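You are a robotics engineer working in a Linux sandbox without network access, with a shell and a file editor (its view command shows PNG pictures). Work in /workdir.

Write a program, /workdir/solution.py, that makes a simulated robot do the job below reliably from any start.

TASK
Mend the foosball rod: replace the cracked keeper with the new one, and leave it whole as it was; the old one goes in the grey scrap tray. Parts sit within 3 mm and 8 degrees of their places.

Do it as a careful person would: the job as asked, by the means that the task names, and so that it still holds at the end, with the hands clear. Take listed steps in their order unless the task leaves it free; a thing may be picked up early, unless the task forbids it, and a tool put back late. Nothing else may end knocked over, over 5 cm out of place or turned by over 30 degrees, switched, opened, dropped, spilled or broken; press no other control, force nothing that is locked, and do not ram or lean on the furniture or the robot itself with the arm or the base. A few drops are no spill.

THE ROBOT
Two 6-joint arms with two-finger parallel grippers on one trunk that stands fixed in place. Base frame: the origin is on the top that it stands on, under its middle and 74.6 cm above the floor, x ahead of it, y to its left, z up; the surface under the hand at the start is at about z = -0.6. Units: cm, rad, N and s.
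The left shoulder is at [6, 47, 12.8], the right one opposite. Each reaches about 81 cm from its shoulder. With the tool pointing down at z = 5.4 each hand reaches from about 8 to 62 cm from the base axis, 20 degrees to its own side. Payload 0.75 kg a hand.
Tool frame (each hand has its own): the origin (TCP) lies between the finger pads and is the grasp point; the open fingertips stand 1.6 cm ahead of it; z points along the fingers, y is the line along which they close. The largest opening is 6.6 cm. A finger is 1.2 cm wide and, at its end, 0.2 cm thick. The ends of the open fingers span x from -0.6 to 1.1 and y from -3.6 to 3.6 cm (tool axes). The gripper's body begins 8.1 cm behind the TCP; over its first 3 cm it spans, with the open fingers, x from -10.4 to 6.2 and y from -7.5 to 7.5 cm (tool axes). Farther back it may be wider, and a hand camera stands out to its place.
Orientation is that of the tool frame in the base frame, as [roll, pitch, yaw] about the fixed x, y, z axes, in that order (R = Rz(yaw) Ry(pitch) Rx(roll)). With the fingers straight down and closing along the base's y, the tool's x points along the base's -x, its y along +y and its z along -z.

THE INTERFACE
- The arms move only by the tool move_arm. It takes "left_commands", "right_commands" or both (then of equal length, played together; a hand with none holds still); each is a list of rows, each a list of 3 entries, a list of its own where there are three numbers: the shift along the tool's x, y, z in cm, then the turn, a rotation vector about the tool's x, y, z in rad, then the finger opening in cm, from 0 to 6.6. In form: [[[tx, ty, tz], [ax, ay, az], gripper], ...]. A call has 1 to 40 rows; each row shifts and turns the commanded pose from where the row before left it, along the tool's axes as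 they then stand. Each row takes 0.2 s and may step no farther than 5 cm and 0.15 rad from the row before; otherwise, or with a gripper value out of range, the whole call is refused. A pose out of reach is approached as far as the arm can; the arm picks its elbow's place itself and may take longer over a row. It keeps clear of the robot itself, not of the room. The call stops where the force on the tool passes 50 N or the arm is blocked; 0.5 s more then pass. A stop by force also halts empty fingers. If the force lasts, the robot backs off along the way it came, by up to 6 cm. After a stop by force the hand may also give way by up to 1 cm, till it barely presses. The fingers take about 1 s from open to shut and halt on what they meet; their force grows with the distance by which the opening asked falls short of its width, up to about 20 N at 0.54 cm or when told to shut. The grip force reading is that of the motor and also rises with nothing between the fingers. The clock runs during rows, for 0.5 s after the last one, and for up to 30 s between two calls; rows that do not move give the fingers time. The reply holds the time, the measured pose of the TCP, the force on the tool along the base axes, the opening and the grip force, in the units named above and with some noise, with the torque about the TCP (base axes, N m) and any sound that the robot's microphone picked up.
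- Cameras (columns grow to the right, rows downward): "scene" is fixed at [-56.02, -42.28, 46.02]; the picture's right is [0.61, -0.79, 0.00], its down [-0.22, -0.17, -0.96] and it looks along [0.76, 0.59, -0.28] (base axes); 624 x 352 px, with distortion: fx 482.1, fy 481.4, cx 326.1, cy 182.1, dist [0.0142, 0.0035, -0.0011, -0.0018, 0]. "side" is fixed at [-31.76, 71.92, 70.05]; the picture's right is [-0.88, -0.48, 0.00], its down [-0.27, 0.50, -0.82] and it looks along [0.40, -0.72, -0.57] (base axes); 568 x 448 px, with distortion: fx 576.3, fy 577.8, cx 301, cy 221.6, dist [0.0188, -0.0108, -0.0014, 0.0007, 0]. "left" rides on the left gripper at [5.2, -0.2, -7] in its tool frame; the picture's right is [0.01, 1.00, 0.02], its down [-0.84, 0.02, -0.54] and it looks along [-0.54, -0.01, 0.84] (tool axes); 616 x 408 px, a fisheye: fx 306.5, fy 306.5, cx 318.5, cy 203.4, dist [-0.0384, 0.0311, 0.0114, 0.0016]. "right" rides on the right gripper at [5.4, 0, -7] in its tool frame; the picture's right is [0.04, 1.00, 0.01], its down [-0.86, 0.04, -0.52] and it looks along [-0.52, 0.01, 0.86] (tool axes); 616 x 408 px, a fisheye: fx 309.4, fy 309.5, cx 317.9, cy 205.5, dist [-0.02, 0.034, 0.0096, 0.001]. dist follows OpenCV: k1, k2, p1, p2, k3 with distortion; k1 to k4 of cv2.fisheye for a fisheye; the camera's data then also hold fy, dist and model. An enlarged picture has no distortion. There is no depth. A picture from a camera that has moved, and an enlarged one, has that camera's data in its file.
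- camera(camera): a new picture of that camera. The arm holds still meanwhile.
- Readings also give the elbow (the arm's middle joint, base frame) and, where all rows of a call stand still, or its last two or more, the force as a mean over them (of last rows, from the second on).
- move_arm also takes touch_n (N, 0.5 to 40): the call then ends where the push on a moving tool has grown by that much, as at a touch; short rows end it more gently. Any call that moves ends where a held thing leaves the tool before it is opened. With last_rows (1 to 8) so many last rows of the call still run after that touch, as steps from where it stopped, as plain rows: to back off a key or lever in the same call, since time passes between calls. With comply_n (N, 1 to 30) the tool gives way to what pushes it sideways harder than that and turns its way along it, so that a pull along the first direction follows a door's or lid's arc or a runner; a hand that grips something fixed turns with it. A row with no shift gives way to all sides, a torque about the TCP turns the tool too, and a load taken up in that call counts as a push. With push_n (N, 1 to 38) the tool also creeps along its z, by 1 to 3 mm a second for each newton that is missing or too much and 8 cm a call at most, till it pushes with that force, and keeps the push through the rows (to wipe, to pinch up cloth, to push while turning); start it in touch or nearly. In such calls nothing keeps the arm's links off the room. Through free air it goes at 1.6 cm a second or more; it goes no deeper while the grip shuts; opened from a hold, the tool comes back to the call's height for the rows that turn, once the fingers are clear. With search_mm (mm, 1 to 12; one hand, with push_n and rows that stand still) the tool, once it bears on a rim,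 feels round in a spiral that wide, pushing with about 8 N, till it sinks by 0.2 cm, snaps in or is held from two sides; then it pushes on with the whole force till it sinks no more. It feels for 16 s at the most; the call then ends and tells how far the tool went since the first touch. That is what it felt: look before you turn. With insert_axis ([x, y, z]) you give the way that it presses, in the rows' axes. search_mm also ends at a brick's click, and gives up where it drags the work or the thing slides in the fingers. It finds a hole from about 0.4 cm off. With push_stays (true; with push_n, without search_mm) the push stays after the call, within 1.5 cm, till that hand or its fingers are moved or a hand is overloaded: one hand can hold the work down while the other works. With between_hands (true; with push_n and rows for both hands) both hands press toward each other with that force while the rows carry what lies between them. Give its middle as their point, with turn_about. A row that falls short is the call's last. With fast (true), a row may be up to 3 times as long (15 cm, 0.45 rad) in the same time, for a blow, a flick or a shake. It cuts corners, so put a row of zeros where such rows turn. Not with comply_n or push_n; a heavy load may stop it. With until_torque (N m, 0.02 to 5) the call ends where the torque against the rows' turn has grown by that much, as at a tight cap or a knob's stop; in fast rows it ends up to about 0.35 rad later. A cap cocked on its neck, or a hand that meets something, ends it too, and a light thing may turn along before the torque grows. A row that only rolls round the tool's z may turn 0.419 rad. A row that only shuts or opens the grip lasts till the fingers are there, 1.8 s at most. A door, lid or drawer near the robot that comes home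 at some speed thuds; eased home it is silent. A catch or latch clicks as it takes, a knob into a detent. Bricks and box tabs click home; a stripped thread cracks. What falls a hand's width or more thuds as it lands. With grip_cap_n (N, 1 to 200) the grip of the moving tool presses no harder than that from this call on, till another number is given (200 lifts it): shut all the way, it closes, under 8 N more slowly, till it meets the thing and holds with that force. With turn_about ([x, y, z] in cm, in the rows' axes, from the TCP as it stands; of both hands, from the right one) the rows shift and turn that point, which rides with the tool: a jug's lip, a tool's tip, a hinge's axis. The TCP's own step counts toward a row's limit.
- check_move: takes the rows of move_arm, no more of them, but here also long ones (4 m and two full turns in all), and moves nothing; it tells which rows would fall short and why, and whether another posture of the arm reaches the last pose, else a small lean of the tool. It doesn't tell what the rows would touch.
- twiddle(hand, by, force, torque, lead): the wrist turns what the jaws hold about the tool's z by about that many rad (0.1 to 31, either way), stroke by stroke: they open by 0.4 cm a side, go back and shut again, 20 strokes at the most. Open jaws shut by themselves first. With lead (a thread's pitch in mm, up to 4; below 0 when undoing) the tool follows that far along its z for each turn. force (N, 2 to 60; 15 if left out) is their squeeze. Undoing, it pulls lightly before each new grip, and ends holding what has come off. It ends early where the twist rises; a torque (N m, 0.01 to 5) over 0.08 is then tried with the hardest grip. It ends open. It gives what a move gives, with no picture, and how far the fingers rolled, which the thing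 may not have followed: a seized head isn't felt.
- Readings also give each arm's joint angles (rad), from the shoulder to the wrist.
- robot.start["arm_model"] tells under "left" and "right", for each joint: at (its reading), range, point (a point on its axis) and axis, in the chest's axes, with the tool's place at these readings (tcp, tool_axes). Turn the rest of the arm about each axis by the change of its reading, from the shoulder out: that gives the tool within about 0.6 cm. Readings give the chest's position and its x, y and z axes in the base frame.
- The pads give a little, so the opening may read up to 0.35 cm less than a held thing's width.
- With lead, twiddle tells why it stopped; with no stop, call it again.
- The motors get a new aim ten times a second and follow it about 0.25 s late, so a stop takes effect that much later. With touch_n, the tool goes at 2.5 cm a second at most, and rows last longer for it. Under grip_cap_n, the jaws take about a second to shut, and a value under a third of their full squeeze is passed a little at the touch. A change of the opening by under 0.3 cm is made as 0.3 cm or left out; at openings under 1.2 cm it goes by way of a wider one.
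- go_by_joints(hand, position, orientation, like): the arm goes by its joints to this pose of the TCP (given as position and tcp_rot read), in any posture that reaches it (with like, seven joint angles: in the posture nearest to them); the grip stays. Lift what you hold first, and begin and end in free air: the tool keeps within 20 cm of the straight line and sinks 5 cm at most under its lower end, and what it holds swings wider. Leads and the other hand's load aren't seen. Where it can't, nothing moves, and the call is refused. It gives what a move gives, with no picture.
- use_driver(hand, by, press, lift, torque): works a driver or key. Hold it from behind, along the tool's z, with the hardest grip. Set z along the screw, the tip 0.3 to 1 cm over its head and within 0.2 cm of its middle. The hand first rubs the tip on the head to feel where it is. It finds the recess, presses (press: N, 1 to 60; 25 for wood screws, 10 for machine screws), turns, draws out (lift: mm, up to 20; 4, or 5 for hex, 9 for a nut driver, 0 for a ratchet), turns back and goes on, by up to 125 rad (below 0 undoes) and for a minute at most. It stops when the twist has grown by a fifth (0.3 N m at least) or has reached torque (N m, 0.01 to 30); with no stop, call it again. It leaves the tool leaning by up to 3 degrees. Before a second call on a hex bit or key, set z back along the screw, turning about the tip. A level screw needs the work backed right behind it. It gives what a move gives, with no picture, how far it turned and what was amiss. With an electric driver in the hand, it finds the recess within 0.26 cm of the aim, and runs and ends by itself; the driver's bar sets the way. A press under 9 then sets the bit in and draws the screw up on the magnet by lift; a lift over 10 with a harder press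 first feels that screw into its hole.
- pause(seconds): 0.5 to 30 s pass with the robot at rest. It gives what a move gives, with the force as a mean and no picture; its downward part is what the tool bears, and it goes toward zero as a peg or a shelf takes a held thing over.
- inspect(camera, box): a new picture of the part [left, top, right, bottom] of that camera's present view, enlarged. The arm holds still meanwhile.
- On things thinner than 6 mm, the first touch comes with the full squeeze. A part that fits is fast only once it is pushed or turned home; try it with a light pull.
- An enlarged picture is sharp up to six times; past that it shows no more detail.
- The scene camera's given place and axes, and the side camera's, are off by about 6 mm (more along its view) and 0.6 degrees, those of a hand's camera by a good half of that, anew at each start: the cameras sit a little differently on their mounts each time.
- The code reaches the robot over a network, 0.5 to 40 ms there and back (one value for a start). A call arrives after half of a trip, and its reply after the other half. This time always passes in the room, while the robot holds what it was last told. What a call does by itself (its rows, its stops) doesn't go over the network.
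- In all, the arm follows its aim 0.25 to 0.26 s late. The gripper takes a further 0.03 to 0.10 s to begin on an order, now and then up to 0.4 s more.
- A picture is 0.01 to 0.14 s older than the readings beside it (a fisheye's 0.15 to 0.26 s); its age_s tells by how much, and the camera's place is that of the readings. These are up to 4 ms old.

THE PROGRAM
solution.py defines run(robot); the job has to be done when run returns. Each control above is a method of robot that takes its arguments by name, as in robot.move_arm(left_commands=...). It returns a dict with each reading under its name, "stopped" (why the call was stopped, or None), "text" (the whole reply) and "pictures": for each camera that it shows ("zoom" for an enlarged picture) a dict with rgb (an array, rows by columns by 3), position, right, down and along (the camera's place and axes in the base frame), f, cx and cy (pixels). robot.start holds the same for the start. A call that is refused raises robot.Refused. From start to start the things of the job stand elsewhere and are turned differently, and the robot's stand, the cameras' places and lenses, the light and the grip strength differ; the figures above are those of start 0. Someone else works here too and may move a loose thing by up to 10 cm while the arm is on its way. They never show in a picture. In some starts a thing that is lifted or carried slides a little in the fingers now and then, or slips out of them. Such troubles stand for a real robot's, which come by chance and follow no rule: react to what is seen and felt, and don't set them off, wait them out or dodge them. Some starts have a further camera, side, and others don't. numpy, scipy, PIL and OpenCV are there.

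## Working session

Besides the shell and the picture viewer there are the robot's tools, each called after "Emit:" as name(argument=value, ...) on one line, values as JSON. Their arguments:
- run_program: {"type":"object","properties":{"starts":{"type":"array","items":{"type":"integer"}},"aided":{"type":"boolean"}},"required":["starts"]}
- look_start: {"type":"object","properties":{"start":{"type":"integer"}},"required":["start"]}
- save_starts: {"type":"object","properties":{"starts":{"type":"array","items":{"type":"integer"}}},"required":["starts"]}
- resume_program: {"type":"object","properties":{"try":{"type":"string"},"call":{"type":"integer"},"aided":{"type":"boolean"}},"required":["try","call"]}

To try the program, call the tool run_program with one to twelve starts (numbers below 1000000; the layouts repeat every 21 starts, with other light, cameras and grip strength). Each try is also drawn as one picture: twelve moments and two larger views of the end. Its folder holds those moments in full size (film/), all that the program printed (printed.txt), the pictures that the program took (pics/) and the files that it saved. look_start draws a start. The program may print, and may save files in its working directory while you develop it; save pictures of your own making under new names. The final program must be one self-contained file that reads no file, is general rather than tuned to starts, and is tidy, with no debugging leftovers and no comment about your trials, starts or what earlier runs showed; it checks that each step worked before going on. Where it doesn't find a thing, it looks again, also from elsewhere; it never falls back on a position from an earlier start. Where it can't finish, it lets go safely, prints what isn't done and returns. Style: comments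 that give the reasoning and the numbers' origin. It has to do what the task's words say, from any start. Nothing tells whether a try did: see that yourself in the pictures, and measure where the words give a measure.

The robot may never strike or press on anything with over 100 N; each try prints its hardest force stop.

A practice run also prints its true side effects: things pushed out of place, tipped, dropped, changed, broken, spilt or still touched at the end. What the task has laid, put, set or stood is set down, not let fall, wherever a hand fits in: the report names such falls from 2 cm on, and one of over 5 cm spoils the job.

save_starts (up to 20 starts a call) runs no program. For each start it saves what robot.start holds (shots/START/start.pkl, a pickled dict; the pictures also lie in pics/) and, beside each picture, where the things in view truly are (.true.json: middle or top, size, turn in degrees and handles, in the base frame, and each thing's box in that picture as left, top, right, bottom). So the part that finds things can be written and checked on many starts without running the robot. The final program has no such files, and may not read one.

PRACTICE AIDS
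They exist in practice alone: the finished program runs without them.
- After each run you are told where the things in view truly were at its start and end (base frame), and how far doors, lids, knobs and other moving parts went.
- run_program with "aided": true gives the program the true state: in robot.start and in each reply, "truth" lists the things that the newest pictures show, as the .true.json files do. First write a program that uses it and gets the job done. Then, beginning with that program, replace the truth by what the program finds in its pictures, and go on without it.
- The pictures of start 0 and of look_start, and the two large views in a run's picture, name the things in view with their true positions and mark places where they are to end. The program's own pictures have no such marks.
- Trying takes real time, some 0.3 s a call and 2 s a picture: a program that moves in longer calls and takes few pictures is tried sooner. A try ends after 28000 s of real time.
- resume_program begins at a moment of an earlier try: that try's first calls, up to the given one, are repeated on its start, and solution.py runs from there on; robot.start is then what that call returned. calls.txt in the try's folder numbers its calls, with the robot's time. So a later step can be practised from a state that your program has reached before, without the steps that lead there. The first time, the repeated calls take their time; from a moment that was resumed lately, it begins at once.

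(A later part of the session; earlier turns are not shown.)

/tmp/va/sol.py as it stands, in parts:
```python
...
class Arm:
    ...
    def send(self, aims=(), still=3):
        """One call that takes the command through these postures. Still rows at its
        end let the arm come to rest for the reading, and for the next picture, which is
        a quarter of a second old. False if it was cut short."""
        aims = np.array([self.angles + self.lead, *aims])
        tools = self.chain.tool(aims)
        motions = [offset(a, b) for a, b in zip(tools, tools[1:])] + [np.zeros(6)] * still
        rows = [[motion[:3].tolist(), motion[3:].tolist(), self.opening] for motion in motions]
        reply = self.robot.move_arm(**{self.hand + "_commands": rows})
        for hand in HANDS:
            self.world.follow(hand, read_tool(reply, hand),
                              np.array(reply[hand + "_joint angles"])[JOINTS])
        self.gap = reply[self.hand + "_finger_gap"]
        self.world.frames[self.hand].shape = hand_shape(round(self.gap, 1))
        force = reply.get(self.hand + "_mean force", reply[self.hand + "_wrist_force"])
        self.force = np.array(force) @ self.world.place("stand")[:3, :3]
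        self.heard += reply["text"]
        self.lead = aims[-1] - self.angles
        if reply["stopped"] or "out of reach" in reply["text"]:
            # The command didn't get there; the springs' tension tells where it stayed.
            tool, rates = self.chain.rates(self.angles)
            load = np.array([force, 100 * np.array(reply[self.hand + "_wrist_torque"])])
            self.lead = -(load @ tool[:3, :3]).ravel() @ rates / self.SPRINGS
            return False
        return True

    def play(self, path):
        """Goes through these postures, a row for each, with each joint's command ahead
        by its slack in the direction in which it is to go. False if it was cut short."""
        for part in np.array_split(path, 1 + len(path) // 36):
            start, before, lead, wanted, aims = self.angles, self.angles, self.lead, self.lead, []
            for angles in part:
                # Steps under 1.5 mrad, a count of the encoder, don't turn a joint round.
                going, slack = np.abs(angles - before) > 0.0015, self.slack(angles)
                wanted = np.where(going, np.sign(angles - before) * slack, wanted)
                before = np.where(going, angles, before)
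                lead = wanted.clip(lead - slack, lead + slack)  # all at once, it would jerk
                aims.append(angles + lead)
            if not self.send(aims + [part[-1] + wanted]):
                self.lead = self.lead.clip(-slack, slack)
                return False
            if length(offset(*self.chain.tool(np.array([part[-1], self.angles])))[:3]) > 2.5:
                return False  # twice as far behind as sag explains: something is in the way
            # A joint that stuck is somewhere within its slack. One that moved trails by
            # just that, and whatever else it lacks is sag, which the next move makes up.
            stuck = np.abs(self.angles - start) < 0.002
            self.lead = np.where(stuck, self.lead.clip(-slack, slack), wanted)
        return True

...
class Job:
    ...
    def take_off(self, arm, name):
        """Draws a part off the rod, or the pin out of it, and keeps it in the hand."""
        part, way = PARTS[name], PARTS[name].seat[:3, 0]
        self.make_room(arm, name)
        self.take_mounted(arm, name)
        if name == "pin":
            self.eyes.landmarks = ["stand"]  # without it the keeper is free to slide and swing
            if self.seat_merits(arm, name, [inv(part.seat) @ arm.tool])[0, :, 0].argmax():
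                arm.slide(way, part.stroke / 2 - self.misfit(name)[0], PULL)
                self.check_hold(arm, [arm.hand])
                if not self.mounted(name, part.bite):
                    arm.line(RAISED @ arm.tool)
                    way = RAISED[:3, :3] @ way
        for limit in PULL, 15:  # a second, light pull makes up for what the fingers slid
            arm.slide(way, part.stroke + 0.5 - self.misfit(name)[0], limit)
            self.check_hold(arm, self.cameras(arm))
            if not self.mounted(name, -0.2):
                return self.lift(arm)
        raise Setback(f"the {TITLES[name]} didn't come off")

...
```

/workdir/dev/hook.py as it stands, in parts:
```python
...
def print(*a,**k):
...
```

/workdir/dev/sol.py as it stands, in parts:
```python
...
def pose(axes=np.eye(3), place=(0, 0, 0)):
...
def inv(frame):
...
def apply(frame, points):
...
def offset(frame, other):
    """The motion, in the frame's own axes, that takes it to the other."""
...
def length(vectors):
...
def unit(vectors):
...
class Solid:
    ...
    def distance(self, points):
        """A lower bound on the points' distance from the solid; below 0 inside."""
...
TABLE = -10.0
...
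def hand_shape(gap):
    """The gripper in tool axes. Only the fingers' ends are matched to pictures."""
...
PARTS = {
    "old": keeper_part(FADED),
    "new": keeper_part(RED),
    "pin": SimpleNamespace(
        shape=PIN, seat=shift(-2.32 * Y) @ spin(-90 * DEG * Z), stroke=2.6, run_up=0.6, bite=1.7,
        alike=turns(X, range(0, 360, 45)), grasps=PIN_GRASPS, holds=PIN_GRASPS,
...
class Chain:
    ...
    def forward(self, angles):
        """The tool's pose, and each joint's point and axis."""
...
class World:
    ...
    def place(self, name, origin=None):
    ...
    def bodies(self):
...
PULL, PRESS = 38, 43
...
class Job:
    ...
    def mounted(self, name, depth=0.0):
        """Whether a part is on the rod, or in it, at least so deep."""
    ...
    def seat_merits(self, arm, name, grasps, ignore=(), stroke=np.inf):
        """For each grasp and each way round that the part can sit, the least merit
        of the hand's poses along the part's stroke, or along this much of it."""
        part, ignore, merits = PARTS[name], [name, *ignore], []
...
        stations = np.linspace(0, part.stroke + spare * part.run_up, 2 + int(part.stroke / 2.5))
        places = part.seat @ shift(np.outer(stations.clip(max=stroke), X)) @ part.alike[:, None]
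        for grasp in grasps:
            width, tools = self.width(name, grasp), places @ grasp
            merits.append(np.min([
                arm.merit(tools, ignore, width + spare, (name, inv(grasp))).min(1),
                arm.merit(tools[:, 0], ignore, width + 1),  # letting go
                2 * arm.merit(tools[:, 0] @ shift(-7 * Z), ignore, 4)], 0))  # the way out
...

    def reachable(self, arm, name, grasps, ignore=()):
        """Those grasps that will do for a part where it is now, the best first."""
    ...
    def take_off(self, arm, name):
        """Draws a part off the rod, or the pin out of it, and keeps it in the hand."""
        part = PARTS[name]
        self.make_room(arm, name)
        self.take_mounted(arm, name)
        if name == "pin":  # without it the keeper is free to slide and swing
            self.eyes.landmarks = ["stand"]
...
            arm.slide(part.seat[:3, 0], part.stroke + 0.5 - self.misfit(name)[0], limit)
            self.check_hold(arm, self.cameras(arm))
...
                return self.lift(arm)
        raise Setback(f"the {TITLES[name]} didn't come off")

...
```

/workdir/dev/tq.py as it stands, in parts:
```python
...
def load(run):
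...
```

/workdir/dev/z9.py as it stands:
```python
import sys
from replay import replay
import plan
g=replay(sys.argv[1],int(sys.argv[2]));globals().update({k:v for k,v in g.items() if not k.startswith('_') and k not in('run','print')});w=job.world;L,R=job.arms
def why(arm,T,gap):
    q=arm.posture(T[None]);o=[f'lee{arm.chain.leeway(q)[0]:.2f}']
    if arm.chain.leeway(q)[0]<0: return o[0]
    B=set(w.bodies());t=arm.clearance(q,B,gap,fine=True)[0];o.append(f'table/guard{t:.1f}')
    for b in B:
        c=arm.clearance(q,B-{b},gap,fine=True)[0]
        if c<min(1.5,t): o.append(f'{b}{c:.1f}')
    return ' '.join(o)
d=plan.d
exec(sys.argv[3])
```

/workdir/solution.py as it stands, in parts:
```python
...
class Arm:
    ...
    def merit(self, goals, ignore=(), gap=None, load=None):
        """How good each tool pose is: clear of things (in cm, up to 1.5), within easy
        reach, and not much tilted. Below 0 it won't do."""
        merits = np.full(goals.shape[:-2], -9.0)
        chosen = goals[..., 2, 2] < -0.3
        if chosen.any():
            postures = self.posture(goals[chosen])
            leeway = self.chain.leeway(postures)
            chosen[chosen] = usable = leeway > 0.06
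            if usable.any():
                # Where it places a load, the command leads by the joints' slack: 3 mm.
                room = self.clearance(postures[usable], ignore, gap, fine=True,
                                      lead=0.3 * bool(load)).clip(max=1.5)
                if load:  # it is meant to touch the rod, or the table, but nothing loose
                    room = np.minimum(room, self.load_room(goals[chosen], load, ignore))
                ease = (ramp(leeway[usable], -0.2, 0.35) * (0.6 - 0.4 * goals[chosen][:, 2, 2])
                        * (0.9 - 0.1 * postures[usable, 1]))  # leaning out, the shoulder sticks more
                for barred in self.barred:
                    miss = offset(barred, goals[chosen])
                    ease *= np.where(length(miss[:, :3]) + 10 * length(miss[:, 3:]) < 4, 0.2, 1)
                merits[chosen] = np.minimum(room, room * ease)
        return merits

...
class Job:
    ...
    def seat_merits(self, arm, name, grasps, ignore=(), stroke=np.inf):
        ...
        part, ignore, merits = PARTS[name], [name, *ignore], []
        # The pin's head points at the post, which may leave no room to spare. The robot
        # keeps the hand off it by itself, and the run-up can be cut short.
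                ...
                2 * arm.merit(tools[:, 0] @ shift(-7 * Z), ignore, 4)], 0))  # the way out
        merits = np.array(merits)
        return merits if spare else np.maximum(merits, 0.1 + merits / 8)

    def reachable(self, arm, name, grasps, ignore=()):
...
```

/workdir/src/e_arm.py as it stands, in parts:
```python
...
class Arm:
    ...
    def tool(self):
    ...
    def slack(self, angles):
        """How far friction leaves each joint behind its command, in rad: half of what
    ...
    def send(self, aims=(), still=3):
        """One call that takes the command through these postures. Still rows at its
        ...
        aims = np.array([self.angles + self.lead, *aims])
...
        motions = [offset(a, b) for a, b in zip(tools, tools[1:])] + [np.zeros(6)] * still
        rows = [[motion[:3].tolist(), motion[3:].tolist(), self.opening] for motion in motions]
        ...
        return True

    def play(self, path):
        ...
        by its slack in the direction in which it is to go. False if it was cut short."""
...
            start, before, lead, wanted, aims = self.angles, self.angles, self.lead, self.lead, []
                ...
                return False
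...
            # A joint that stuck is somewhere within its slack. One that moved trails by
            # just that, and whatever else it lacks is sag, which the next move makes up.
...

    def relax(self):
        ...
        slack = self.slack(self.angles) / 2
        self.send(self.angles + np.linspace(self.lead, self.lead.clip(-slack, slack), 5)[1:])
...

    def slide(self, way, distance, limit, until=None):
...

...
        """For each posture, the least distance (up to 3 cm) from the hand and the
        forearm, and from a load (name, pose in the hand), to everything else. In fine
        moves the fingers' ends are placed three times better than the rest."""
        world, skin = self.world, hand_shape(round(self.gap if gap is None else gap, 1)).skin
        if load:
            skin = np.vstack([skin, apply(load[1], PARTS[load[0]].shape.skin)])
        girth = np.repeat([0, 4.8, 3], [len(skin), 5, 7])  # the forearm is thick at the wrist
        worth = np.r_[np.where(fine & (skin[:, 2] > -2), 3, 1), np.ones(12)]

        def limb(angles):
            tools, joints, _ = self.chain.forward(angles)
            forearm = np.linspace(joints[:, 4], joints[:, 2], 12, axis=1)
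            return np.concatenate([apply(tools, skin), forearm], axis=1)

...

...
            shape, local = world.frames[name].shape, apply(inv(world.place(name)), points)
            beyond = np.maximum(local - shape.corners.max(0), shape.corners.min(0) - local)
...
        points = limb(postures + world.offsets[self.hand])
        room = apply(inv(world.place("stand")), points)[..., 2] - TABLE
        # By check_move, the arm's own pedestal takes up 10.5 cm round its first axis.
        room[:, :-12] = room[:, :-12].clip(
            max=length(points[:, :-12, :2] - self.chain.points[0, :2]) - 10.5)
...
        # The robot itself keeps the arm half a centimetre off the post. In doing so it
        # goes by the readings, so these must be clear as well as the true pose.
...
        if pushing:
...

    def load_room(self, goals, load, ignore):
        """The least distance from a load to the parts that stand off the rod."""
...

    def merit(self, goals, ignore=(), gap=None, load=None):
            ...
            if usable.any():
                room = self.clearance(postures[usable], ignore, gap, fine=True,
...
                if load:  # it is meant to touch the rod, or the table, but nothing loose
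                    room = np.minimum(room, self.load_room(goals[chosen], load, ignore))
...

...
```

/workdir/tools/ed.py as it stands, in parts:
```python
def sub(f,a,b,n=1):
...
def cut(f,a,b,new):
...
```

```bash
cd /workdir && export OMP_NUM_THREADS=1 && python3 - <<'EOF'
import sys;sys.path.insert(0,'tools')
from ed import *
e='src/e_arm.py';g='src/g_job.py'
cut(e,'    def clearance(','    def load_room(','''    def clearance(self, postures, ignore=(), gap=None, load=None, fine=False, pushing=False):
        """For each posture, the least distance (up to 3 cm) from the hand and the
        forearm, and from a load (name, pose in the hand), to everything else. In fine
        moves the fingers' ends are placed three times better than the rest."""
        world, skin = self.world, hand_shape(round(self.gap if gap is None else gap, 1)).skin
        if load:
            skin = np.vstack([skin, apply(load[1], PARTS[load[0]].shape.skin)])
        girth = np.repeat([0, 4.8, 3], [len(skin), 5, 7])  # the forearm is thick at the wrist
        worth = np.r_[np.where(fine & (skin[:, 2] > -2), 3, 1), np.ones(12)]

        def limb(angles):
            tools, joints, _ = self.chain.forward(angles)
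            forearm = np.linspace(joints[:, 4], joints[:, 2], 12, axis=1)
            return np.concatenate([apply(tools, skin), forearm], axis=1)

        def least(distances):
            return (worth * (distances - girth)).min(1).clip(max=3)

        def apart(points, name):
            shape, local = world.frames[name].shape, apply(inv(world.place(name)), points)
            beyond = np.maximum(local - shape.corners.max(0), shape.corners.min(0) - local)
            distances = length(beyond.clip(0))
            near = distances < 3 + girth
            distances[near] = np.min([solid.distance(local[near]) for solid in shape.solids], 0)
            return distances
        points = limb(postures + world.offsets[self.hand])
        room = apply(inv(world.place("stand")), points)[..., 2] - TABLE
        # By check_move, the arm's own pedestal takes up 10.5 cm round its first axis.
        room[:, :-12] = room[:, :-12].clip(
            max=length(points[:, :-12, :2] - self.chain.points[0, :2]) - 10.5)
        own = {self.hand, self.hand + " forearm", self.held}
        for name in set(world.bodies()) - own - {"post", *ignore}:
            room = np.minimum(room, apart(points, name))
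        # The robot itself keeps the arm half a centimetre off the post. In doing so it
        # goes by the readings, so these must be clear as well as the true pose.
        post = least(np.minimum(apart(points, "post") + (0 if pushing else 0.5),
                                apart(limb(postures), "post")))
        if pushing:
            # The command then leads by 3 mm of slack. The pin's head points at the post,
            # though, so where nothing better is to be had that half centimetre may be used up.
            post = np.maximum(post - 0.3, (post + 0.5) / 4)
        return np.minimum(least(room), post)

''')
sub(e,'''                # Where it places a load, the command leads by the joints' slack: 3 mm.
                room = self.clearance(postures[usable], ignore, gap, fine=True,
                                      lead=0.3 * bool(load)).clip(max=1.5)
''','''                room = self.clearance(postures[usable], ignore, gap, fine=True,
                                      pushing=bool(load)).clip(max=1.5)
''')
cut(g,"        # The pin's head points at the post, which may","        stations =","""        spare = name != "pin"  # toward the post there is no room to spare: a run-up is cut short
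""")
sub(g,'''        merits = np.array(merits)
        return merits if spare else np.maximum(merits, 0.1 + merits / 8)
''','''        return np.array(merits)
''')
sub(g,'''        for limit in PULL, 15:  # a second, light pull makes up for what the fingers slid
''','''        # A second, light pull makes up for what the fingers slid.
        for limit, margin in (PULL, 0.2), (15, 0):
''')
sub(g,'if not self.mounted(name, -0.2):','if not self.mounted(name, -margin):')
# the lead can't stay wrong
sub(e,'''        self.send(self.angles + np.linspace(self.lead, self.lead.clip(-slack, slack), 5)[1:])
''','''        self.send(self.angles + np.linspace(self.lead, self.lead.clip(-slack, slack), 5)[1:])
        self.lead = self.lead.clip(-2 * slack, 2 * slack)  # a tool that followed was free
''')
sub(e,'''            if length(offset(*self.chain.tool(np.array([part[-1], self.angles])))[:3]) > 2.5:
                return False  # twice as far behind as sag explains: something is in the way
''','''            behind = (self.chain.tool(part[-1]) - self.chain.tool(self.angles))[:3, 3]
            against = -unit(behind) @ self.world.place("stand")[:3, :3] @ self.force
            if length(behind) > 2.5 and against > 8:
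                return False  # twice as far behind as sag explains, and something pushes back
''')
sub(e,'''        tools = self.chain.tool(aims)
        motions =''','''        # Making up for sag can lengthen a step past a row's limit; it then gets two rows.
        steps = offset(self.chain.tool(aims), self.chain.tool(np.roll(aims, -1, 0)))[:-1]
        long = np.nonzero((length(steps[:, :3]) > 4.9) | (length(steps[:, 3:]) > 0.145))[0]
        tools = self.chain.tool(np.insert(aims, long + 1, (aims[long] + aims[long + 1]) / 2, 0))
        motions =''')
sub(e,'1 + len(path) // 36','1 + len(path) // 34')
EOF
python3 tools/build.py
cat > /tmp/q.py <<'EOF'
import sol
for k in ('seat_merits','best_grasp'): setattr(Job,k,getattr(sol.Job,k))
for k in ('clearance','merit','load_room'): setattr(Arm,k,getattr(sol.Arm,k))
G,M=job.reachable(L,'pin',PARTS['pin'].grasps);S=job.seat_merits(L,'pin',G)
for i in np.argsort(-np.minimum(M,S[:,0]))[:2]: T=PARTS['pin'].seat@G[i];print(round(M[i],2),T[:3,2].round(2),T[:3,0].round(2),S[i][[0,1,7]].round(2),end=' | ')
print()
EOF
cd dev; for r in 030_start12:98 030_start54:98 030_start33:95 029_start12:98 028_start306:95 023_start222:98 029_start8:95 030_start17:95 029_start26:95 030_start10:120; do python3 z9.py ${r%:*} ${r#*:} "$(cat /tmp/q.py)" 2>&1 | tail -1; done
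```

```text
0.41 [ 0.38  0.17 -0.91] [-0.07  0.98  0.16] [  0.2 -18.  -18. ] | 0.32 [ 0.38  0.17 -0.91] [ 0.07 -0.98 -0.16] [  0.17  -9.   -18.  ] | 
0.31 [ 0.38  0.17 -0.91] [ 0.07 -0.98 -0.16] [  0.2  -9.  -18. ] | 0.42 [ 0.38  0.17 -0.91] [-0.07  0.98  0.16] [  0.2 -18.  -18. ] | 
0.53 [ 0.38  0.17 -0.91] [-0.07  0.98  0.16] [  0.22 -18.   -18.  ] | 0.34 [ 0.38  0.17 -0.91] [ 0.07 -0.98 -0.16] [  0.21  -9.   -18.  ] | 
0.35 [ 0.38  0.17 -0.91] [-0.07  0.98  0.16] [  0.19 -18.   -18.  ] | 0.32 [ 0.38  0.17 -0.91] [ 0.07 -0.98 -0.16] [  0.18  -9.   -18.  ] | 
0.32 [ 0.38  0.17 -0.91] [-0.07  0.98  0.16] [  0.2 -18.  -18. ] | 0.33 [ 0.38  0.17 -0.91] [ 0.07 -0.98 -0.16] [  0.2  -9.  -18. ] | 
0.36 [ 0.38  0.17 -0.91] [-0.07  0.98  0.16] [  0.2 -18.  -18. ] | 0.32 [ 0.38  0.17 -0.91] [ 0.07 -0.98 -0.16] [  0.16  -9.   -18.  ] | 
0.51 [ 0.38  0.17 -0.91] [-0.07  0.98  0.16] [  0.43 -18.   -18.  ] | 0.35 [ 0.38  0.17 -0.91] [ 0.07 -0.98 -0.16] [  0.24  -1.05 -18.  ] | 
0.51 [ 0.87  0.34 -0.36] [-0.32  0.94  0.13] [  0.48 -18.     0.15] | 0.52 [ 0.38  0.17 -0.91] [-0.07  0.98  0.16] [  0.44 -18.   -18.  ] | 
0.38 [ 0.87  0.34 -0.36] [-0.32  0.94  0.13] [  0.28 -18.    -0.01] | 0.5 [ 0.38  0.17 -0.91] [-0.07  0.98  0.16] [  0.22 -18.   -18.  ] | 
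0.34 [ 0.38  0.17 -0.91] [ 0.07 -0.98 -0.16] [  0.21 -18.   -18.  ] | 0.12 [ 0.38  0.17 -0.91] [ 0.07 -0.98 -0.16] [  0.1 -18.  -18. ] | 
```

```bash
cd /workdir && ls src && wc -l src/*.py && cat src/e_arm.py
```

```text
a_geom.py
b_things.py
c_world.py
d_vision.py
e_arm.py
f_eyes.py
g_job.py
  179 src/a_geom.py
  136 src/b_things.py
  179 src/c_world.py
  235 src/d_vision.py
  296 src/e_arm.py
  153 src/f_eyes.py
  646 src/g_job.py
 1824 total
# ---------------------------------------------------------------------------
# Moving. Goals are true poses of the tool in the stand's frame.
# ---------------------------------------------------------------------------

class Setback(Exception):
    """A step didn't work out; it may be tried again."""


class Arm:
    # The joints are springs. These rates (N cm per rad) come from the force read
    # against the command's lead while pressing on something fixed.
    SPRINGS = 100 * np.array([130, 110, 300, 90, 120, 15])

    def __init__(self, robot, world, hand):
        self.robot, self.world, self.hand, self.chain = robot, world, hand, world.chains[hand]
        self.opening = self.gap = 6.6
        self.held = None
        self.force, self.heard = np.zeros(3), ""
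        self.lead = np.zeros(6)  # how far each joint's command is ahead of it
        self.barred = []  # poses that have proved bad, as where the hand met something

    @property
    def angles(self):
        return self.world.angles[self.hand]

    @property
    def tool(self):
        return self.world.place(self.hand, "stand")

    def posture(self, goals, seed=None):
        """The readings at which the tool truly stands at these goals."""
        if seed is None:  # elbow up and tool down, as at the start
            seed = self.chain.at * (1, 0, 0, 0, 0, 0) + (0, 0, 1.5, 0, 1.4, 0)
        goals = self.world.place("stand") @ goals @ inv(self.world.frames[self.hand].local)
        return self.chain.solve(goals, seed) - self.world.offsets[self.hand]

    def slack(self, angles):
        """How far friction leaves each joint behind its command, in rad: half of what
        is lost when it turns round. At the shoulder it grows with the load, that is with
        the reach. A tenth less is allowed for, so that the tool doesn't overshoot."""
        tool, joints, _ = self.chain.forward(angles)
        reach = length(((tool[:3, 3] + joints[4]) / 2 - joints[1])[:2])
        return np.array([2, 4 + 0.26 * reach, 5.5, 2, 2, 1.5]) / 1000

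    def send(self, aims=(), still=3):
        """One call that takes the command through these postures. Still rows at its
        end let the arm come to rest for the reading, and for the next picture, which is
        a quarter of a second old. False if it was cut short."""
        aims = np.array([self.angles + self.lead, *aims])
        # Making up for sag can lengthen a step past a row's limit; it then gets two rows.
        steps = offset(self.chain.tool(aims), self.chain.tool(np.roll(aims, -1, 0)))[:-1]
        long = np.nonzero((length(steps[:, :3]) > 4.9) | (length(steps[:, 3:]) > 0.145))[0]
        tools = self.chain.tool(np.insert(aims, long + 1, (aims[long] + aims[long + 1]) / 2, 0))
        motions = [offset(a, b) for a, b in zip(tools, tools[1:])] + [np.zeros(6)] * still
        rows = [[motion[:3].tolist(), motion[3:].tolist(), self.opening] for motion in motions]
        reply = self.robot.move_arm(**{self.hand + "_commands": rows})
        for hand in HANDS:
            self.world.follow(hand, read_tool(reply, hand),
                              np.array(reply[hand + "_joint angles"])[JOINTS])
        self.gap = reply[self.hand + "_finger_gap"]
        self.world.frames[self.hand].shape = hand_shape(round(self.gap, 1))
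        force = reply.get(self.hand + "_mean force", reply[self.hand + "_wrist_force"])
        self.force = np.array(force) @ self.world.place("stand")[:3, :3]
        self.heard += reply["text"]
        self.lead = aims[-1] - self.angles
        if reply["stopped"] or "out of reach" in reply["text"]:
            # The command didn't get there; the springs' tension tells where it stayed.
            tool, rates = self.chain.rates(self.angles)
            load = np.array([force, 100 * np.array(reply[self.hand + "_wrist_torque"])])
            self.lead = -(load @ tool[:3, :3]).ravel() @ rates / self.SPRINGS
            return False
        return True

    def play(self, path):
        """Goes through these postures, a row for each, with each joint's command ahead
        by its slack in the direction in which it is to go. False if it was cut short."""
        for part in np.array_split(path, 1 + len(path) // 34):
            start, before, lead, wanted, aims = self.angles, self.angles, self.lead, self.lead, []
            for angles in part:
                # Steps under 1.5 mrad, a count of the encoder, don't turn a joint round.
                going, slack = np.abs(angles - before) > 0.0015, self.slack(angles)
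                wanted = np.where(going, np.sign(angles - before) * slack, wanted)
                before = np.where(going, angles, before)
                lead = wanted.clip(lead - slack, lead + slack)  # all at once, it would jerk
                aims.append(angles + lead)
            if not self.send(aims + [part[-1] + wanted]):
                self.lead = self.lead.clip(-slack, slack)
                return False
            behind = (self.chain.tool(part[-1]) - self.chain.tool(self.angles))[:3, 3]
            against = -unit(behind) @ self.world.place("stand")[:3, :3] @ self.force
            if length(behind) > 2.5 and against > 8:
                return False  # twice as far behind as sag explains, and something pushes back
            # A joint that stuck is somewhere within its slack. One that moved trails by
            # just that, and whatever else it lacks is sag, which the next move makes up.
            stuck = np.abs(self.angles - start) < 0.002
            self.lead = np.where(stuck, self.lead.clip(-slack, slack), wanted)
        return True

    def relax(self):
        """Takes the command back to where the tool is, so that it presses no more."""
        slack = self.slack(self.angles) / 2
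        self.send(self.angles + np.linspace(self.lead, self.lead.clip(-slack, slack), 5)[1:])
        self.lead = self.lead.clip(-2 * slack, 2 * slack)  # a tool that followed was free

    def slide(self, way, distance, limit, until=None):
        """Moves a guided part this far along a unit vector, and lets the hand give
        way to the guide. Ends early at a force (N, as read) or a sound."""
        start, self.heard, gone, moved, push, stuck = self.tool, "", 0, 0, 0, False
        for _ in range(int(2 * distance) + 20):
            spare, rest = limit + self.force @ way, distance - gone
            if rest <= 0 or spare < 0 or push > limit + 8 or until and until in self.heard:
                break
            # Steps grow while they go through, and shrink toward what is to be met.
            step = min(max(moved, 0) + 0.3, np.clip(rest / 4, 0.3, 1.5), rest + 0.1)
            # Each starts where the guide has put the tool, so that no side force builds up.
            # More than 4 mm aside is no error of calibration, though, but the arm's sag.
            aside = ((self.tool - start)[:3, 3] - gone * way).clip(-0.4, 0.4)
            goal = self.posture(shift(aside + (gone + step) * way) @ start, self.angles)
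            if self.chain.leeway(goal) < 0:
                break
            rates = self.chain.rates(goal + self.world.offsets[self.hand])[1]
            along = np.r_[way @ start[:3, :3], 0, 0, 0]
            tension = along @ rates / self.SPRINGS  # each joint's lead for a newton of push
            free = np.sign(np.linalg.solve(rates, along)) * self.slack(goal)
            # Where it sticks, a rock through the joints' slack lets them yield to the guide.
            rock = (0, -1, -1, 0, 1) if stuck else (1,)
            aims = goal + push * tension + np.outer(rock, free)
            whole = self.send([(self.angles + self.lead + aims[0]) / 2, *aims])
            moved = (self.tool - start)[:3, 3] @ way - gone
            gone, stuck = gone + moved, moved < 0.4 * step
            if stuck and not whole:
                break
            more = 4 if stuck else (step - moved) / (along @ rates @ tension)
            push = max(push + min(more, 4, limit + 1 + self.force @ way), 0)
        self.relax()

    def line(self, goal, step=1.0):
        """Takes the tool straight to a goal, so many cm a row. False if it was cut short."""
        motion = offset(self.tool, goal)
        count = 2 + int(max(length(motion[:3]) / step, length(motion[3:]) / 0.08))
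        path = self.posture(nudged(self.tool, np.linspace(0, motion, count + 1)[1:]), self.angles)
        if not (np.abs(np.diff(path, axis=0, prepend=[self.angles])) < 1).all():
            raise Setback("a place is out of reach")
        return self.play(path)

    def settle(self, goal, within):
        """Goes straight to a goal in free air and corrects by the readings."""
        before = np.inf
        for count in range(8):
            miss = offset(goal, self.tool)
            miss = max(length(miss[:3]), 7 * length(miss[3:]))  # turns count by a keeper's reach
            # Friction reads as up to 7 N upward, and two moves overcome any slack.
            if self.force[2] > 14 and count or count > 2 and miss > max(2 * within, 0.6, 0.7 * before):
                break
            if miss < within * (1 + count // 4) or count == 7:
                return
            if not self.line(goal):
                break
            before = miss
        self.barred.append(goal)
        self.line(self.tool @ shift(-2 * Z))
        raise Setback("the hand met something")

    def grip(self, opening):
        self.opening = float(opening)
        self.send(still=5)

    def clearance(self, postures, ignore=(), gap=None, load=None, fine=False, pushing=False):
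        """For each posture, the least distance (up to 3 cm) from the hand and the
        forearm, and from a load (name, pose in the hand), to everything else. In fine
        moves the fingers' ends are placed three times better than the rest."""
        world, skin = self.world, hand_shape(round(self.gap if gap is None else gap, 1)).skin
        if load:
            skin = np.vstack([skin, apply(load[1], PARTS[load[0]].shape.skin)])
        girth = np.repeat([0, 4.8, 3], [len(skin), 5, 7])  # the forearm is thick at the wrist
        worth = np.r_[np.where(fine & (skin[:, 2] > -2), 3, 1), np.ones(12)]

        def limb(angles):
            tools, joints, _ = self.chain.forward(angles)
            forearm = np.linspace(joints[:, 4], joints[:, 2], 12, axis=1)
            return np.concatenate([apply(tools, skin), forearm], axis=1)

        def least(distances):
            return (worth * (distances - girth)).min(1).clip(max=3)

        def apart(points, name):
            shape, local = world.frames[name].shape, apply(inv(world.place(name)), points)
            beyond = np.maximum(local - shape.corners.max(0), shape.corners.min(0) - local)
            distances = length(beyond.clip(0))
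            near = distances < 3 + girth
            distances[near] = np.min([solid.distance(local[near]) for solid in shape.solids], 0)
            return distances
        points = limb(postures + world.offsets[self.hand])
        room = apply(inv(world.place("stand")), points)[..., 2] - TABLE
        # By check_move, the arm's own pedestal takes up 10.5 cm round its first axis.
        room[:, :-12] = room[:, :-12].clip(
            max=length(points[:, :-12, :2] - self.chain.points[0, :2]) - 10.5)
        own = {self.hand, self.hand + " forearm", self.held}
        for name in set(world.bodies()) - own - {"post", *ignore}:
            room = np.minimum(room, apart(points, name))
        # The robot itself keeps the arm half a centimetre off the post. In doing so it
        # goes by the readings, so these must be clear as well as the true pose.
        post = least(np.minimum(apart(points, "post") + (0 if pushing else 0.5),
                                apart(limb(postures), "post")))
        if pushing:
            # The command then leads by 3 mm of slack. The pin's head points at the post,
            # though, so where nothing better is to be had that half centimetre may be used up.
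            post = np.maximum(post - 0.3, (post + 0.5) / 4)
        return np.minimum(least(room), post)

    def load_room(self, goals, load, ignore):
        """The least distance from a load to the parts that stand off the rod."""
        world, room = self.world, np.full(len(goals), 3.0)
        for name in set(world.bodies()) & set(PARTS) - {load[0], *ignore}:
            place = world.place(name, "stand")
            if length(place[1:3, 3] - PARTS[name].seat[1:3, 3]) > 0.7:
                points = apply(inv(place) @ goals @ load[1], PARTS[load[0]].shape.skin)
                room = np.min([room] + [solid.distance(points).min(1)
                                        for solid in world.frames[name].shape.solids], 0)
        return room

    def merit(self, goals, ignore=(), gap=None, load=None):
        """How good each tool pose is: clear of things (in cm, up to 1.5), within easy
        reach, and not much tilted. Below 0 it won't do."""
        merits = np.full(goals.shape[:-2], -9.0)
        chosen = goals[..., 2, 2] < -0.3
        if chosen.any():
            postures = self.posture(goals[chosen])
            leeway = self.chain.leeway(postures)
            chosen[chosen] = usable = leeway > 0.06
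            if usable.any():
                room = self.clearance(postures[usable], ignore, gap, fine=True,
                                      pushing=bool(load)).clip(max=1.5)
                if load:  # it is meant to touch the rod, or the table, but nothing loose
                    room = np.minimum(room, self.load_room(goals[chosen], load, ignore))
                ease = (ramp(leeway[usable], -0.2, 0.35) * (0.6 - 0.4 * goals[chosen][:, 2, 2])
                        * (0.9 - 0.1 * postures[usable, 1]))  # leaning out, the shoulder sticks more
                for barred in self.barred:
                    miss = offset(barred, goals[chosen])
                    ease *= np.where(length(miss[:, :3]) + 10 * length(miss[:, 3:]) < 4, 0.2, 1)
                merits[chosen] = np.minimum(room, room * ease)
        return merits

    def spaced(self, corners):
        """Postures along straight lines between these, a row apart, easing in and out."""
        fine = np.vstack([np.linspace(a, b, 20) for a, b in zip(corners, corners[1:])])
        tools = self.chain.tool(fine)
        steps = offset(tools[:-1], tools[1:])
        # Down among the things it goes slower, since a stop by force comes 0.25 s late.
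        pace = np.interp(tools[1:, 2, 3], (14, 22), (1.2, 2))
        rows = np.maximum(length(steps[:, :3]) / pace, length(steps[:, 3:]) / 0.075)
        rows = np.cumsum(np.r_[0, rows])
        marks = rows[-1] * (1 - np.cos(np.linspace(0, np.pi, int(rows[-1]) + 3)[1:])) / 2
        return np.column_stack([np.interp(marks, rows, joint) for joint in fine.T])

    def way_out(self, angles, load):
        """From a tight place, the posture 3 cm on in the direction with the most room."""
        if self.clearance(angles[None], load=load)[0] > 1.5:
            return angles
        steps = shift(3 * BOUNDS[BOUNDS[:, 2] >= 0])
        options = self.chain.solve(steps @ self.chain.tool(angles), angles)
        options = np.vstack([angles, options[self.chain.leeway(options) > 0.02]])
        room = sum(self.clearance(angles + share * (options - angles), load=load) / share
                   for share in (0.2, 0.5, 1))
        return options[room.argmax()]

    def travel(self, goal):
        """Goes to a goal by the joints, over or round whatever is in the way."""
        ends = np.array([self.angles, self.posture(goal)])
        if self.chain.leeway(ends[1]) <= 0:
            raise Setback("a place is out of reach")
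        load = self.held and (self.held, self.world.place(self.held, self.hand))
        room, places = self.clearance(ends, load=load), self.chain.tool(ends)[:, :3, 3]
        gates = np.array([self.way_out(angles, load) for angles in ends])

        def route(corners):
            path = self.spaced([ends[0], gates[0], *corners, gates[1], ends[1]])
            # 2 cm of room are wanted, but near the ends only what there is.
            away = length(self.chain.tool(path)[:, None, :3, 3] - places)
            lack = (room - 0.3 + 0.1 * away).min(1).clip(max=2) - self.clearance(path, load=load)
            return SimpleNamespace(corners=corners, path=path, lack=lack.clip(0))
        best = route(gates)
        for attempt in range(1, 200):  # over ever higher lifts, then variations of the best
            if not best.lack.any():
                break
            corners = best.corners + RANDOM.normal(0, RANDOM.uniform(0.03, 0.25), (2, 6))
            if attempt < 6:
                vias = shift(3 * attempt * Z) @ self.chain.tool(gates)
                vias[:, 2, 3] = vias[:, 2, 3].clip(max=28)  # higher, the wrist can't point down
                corners = self.chain.solve(vias, gates)
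            if (self.chain.leeway(corners) > 0.02).all():
                best = min(best, route(corners), key=lambda way: way.lack @ way.lack)
        if best.lack.max() > 1:
            raise Setback("no free way for the arm")
        if not self.play(best.path):
            raise Setback("the arm was stopped on its way")
```

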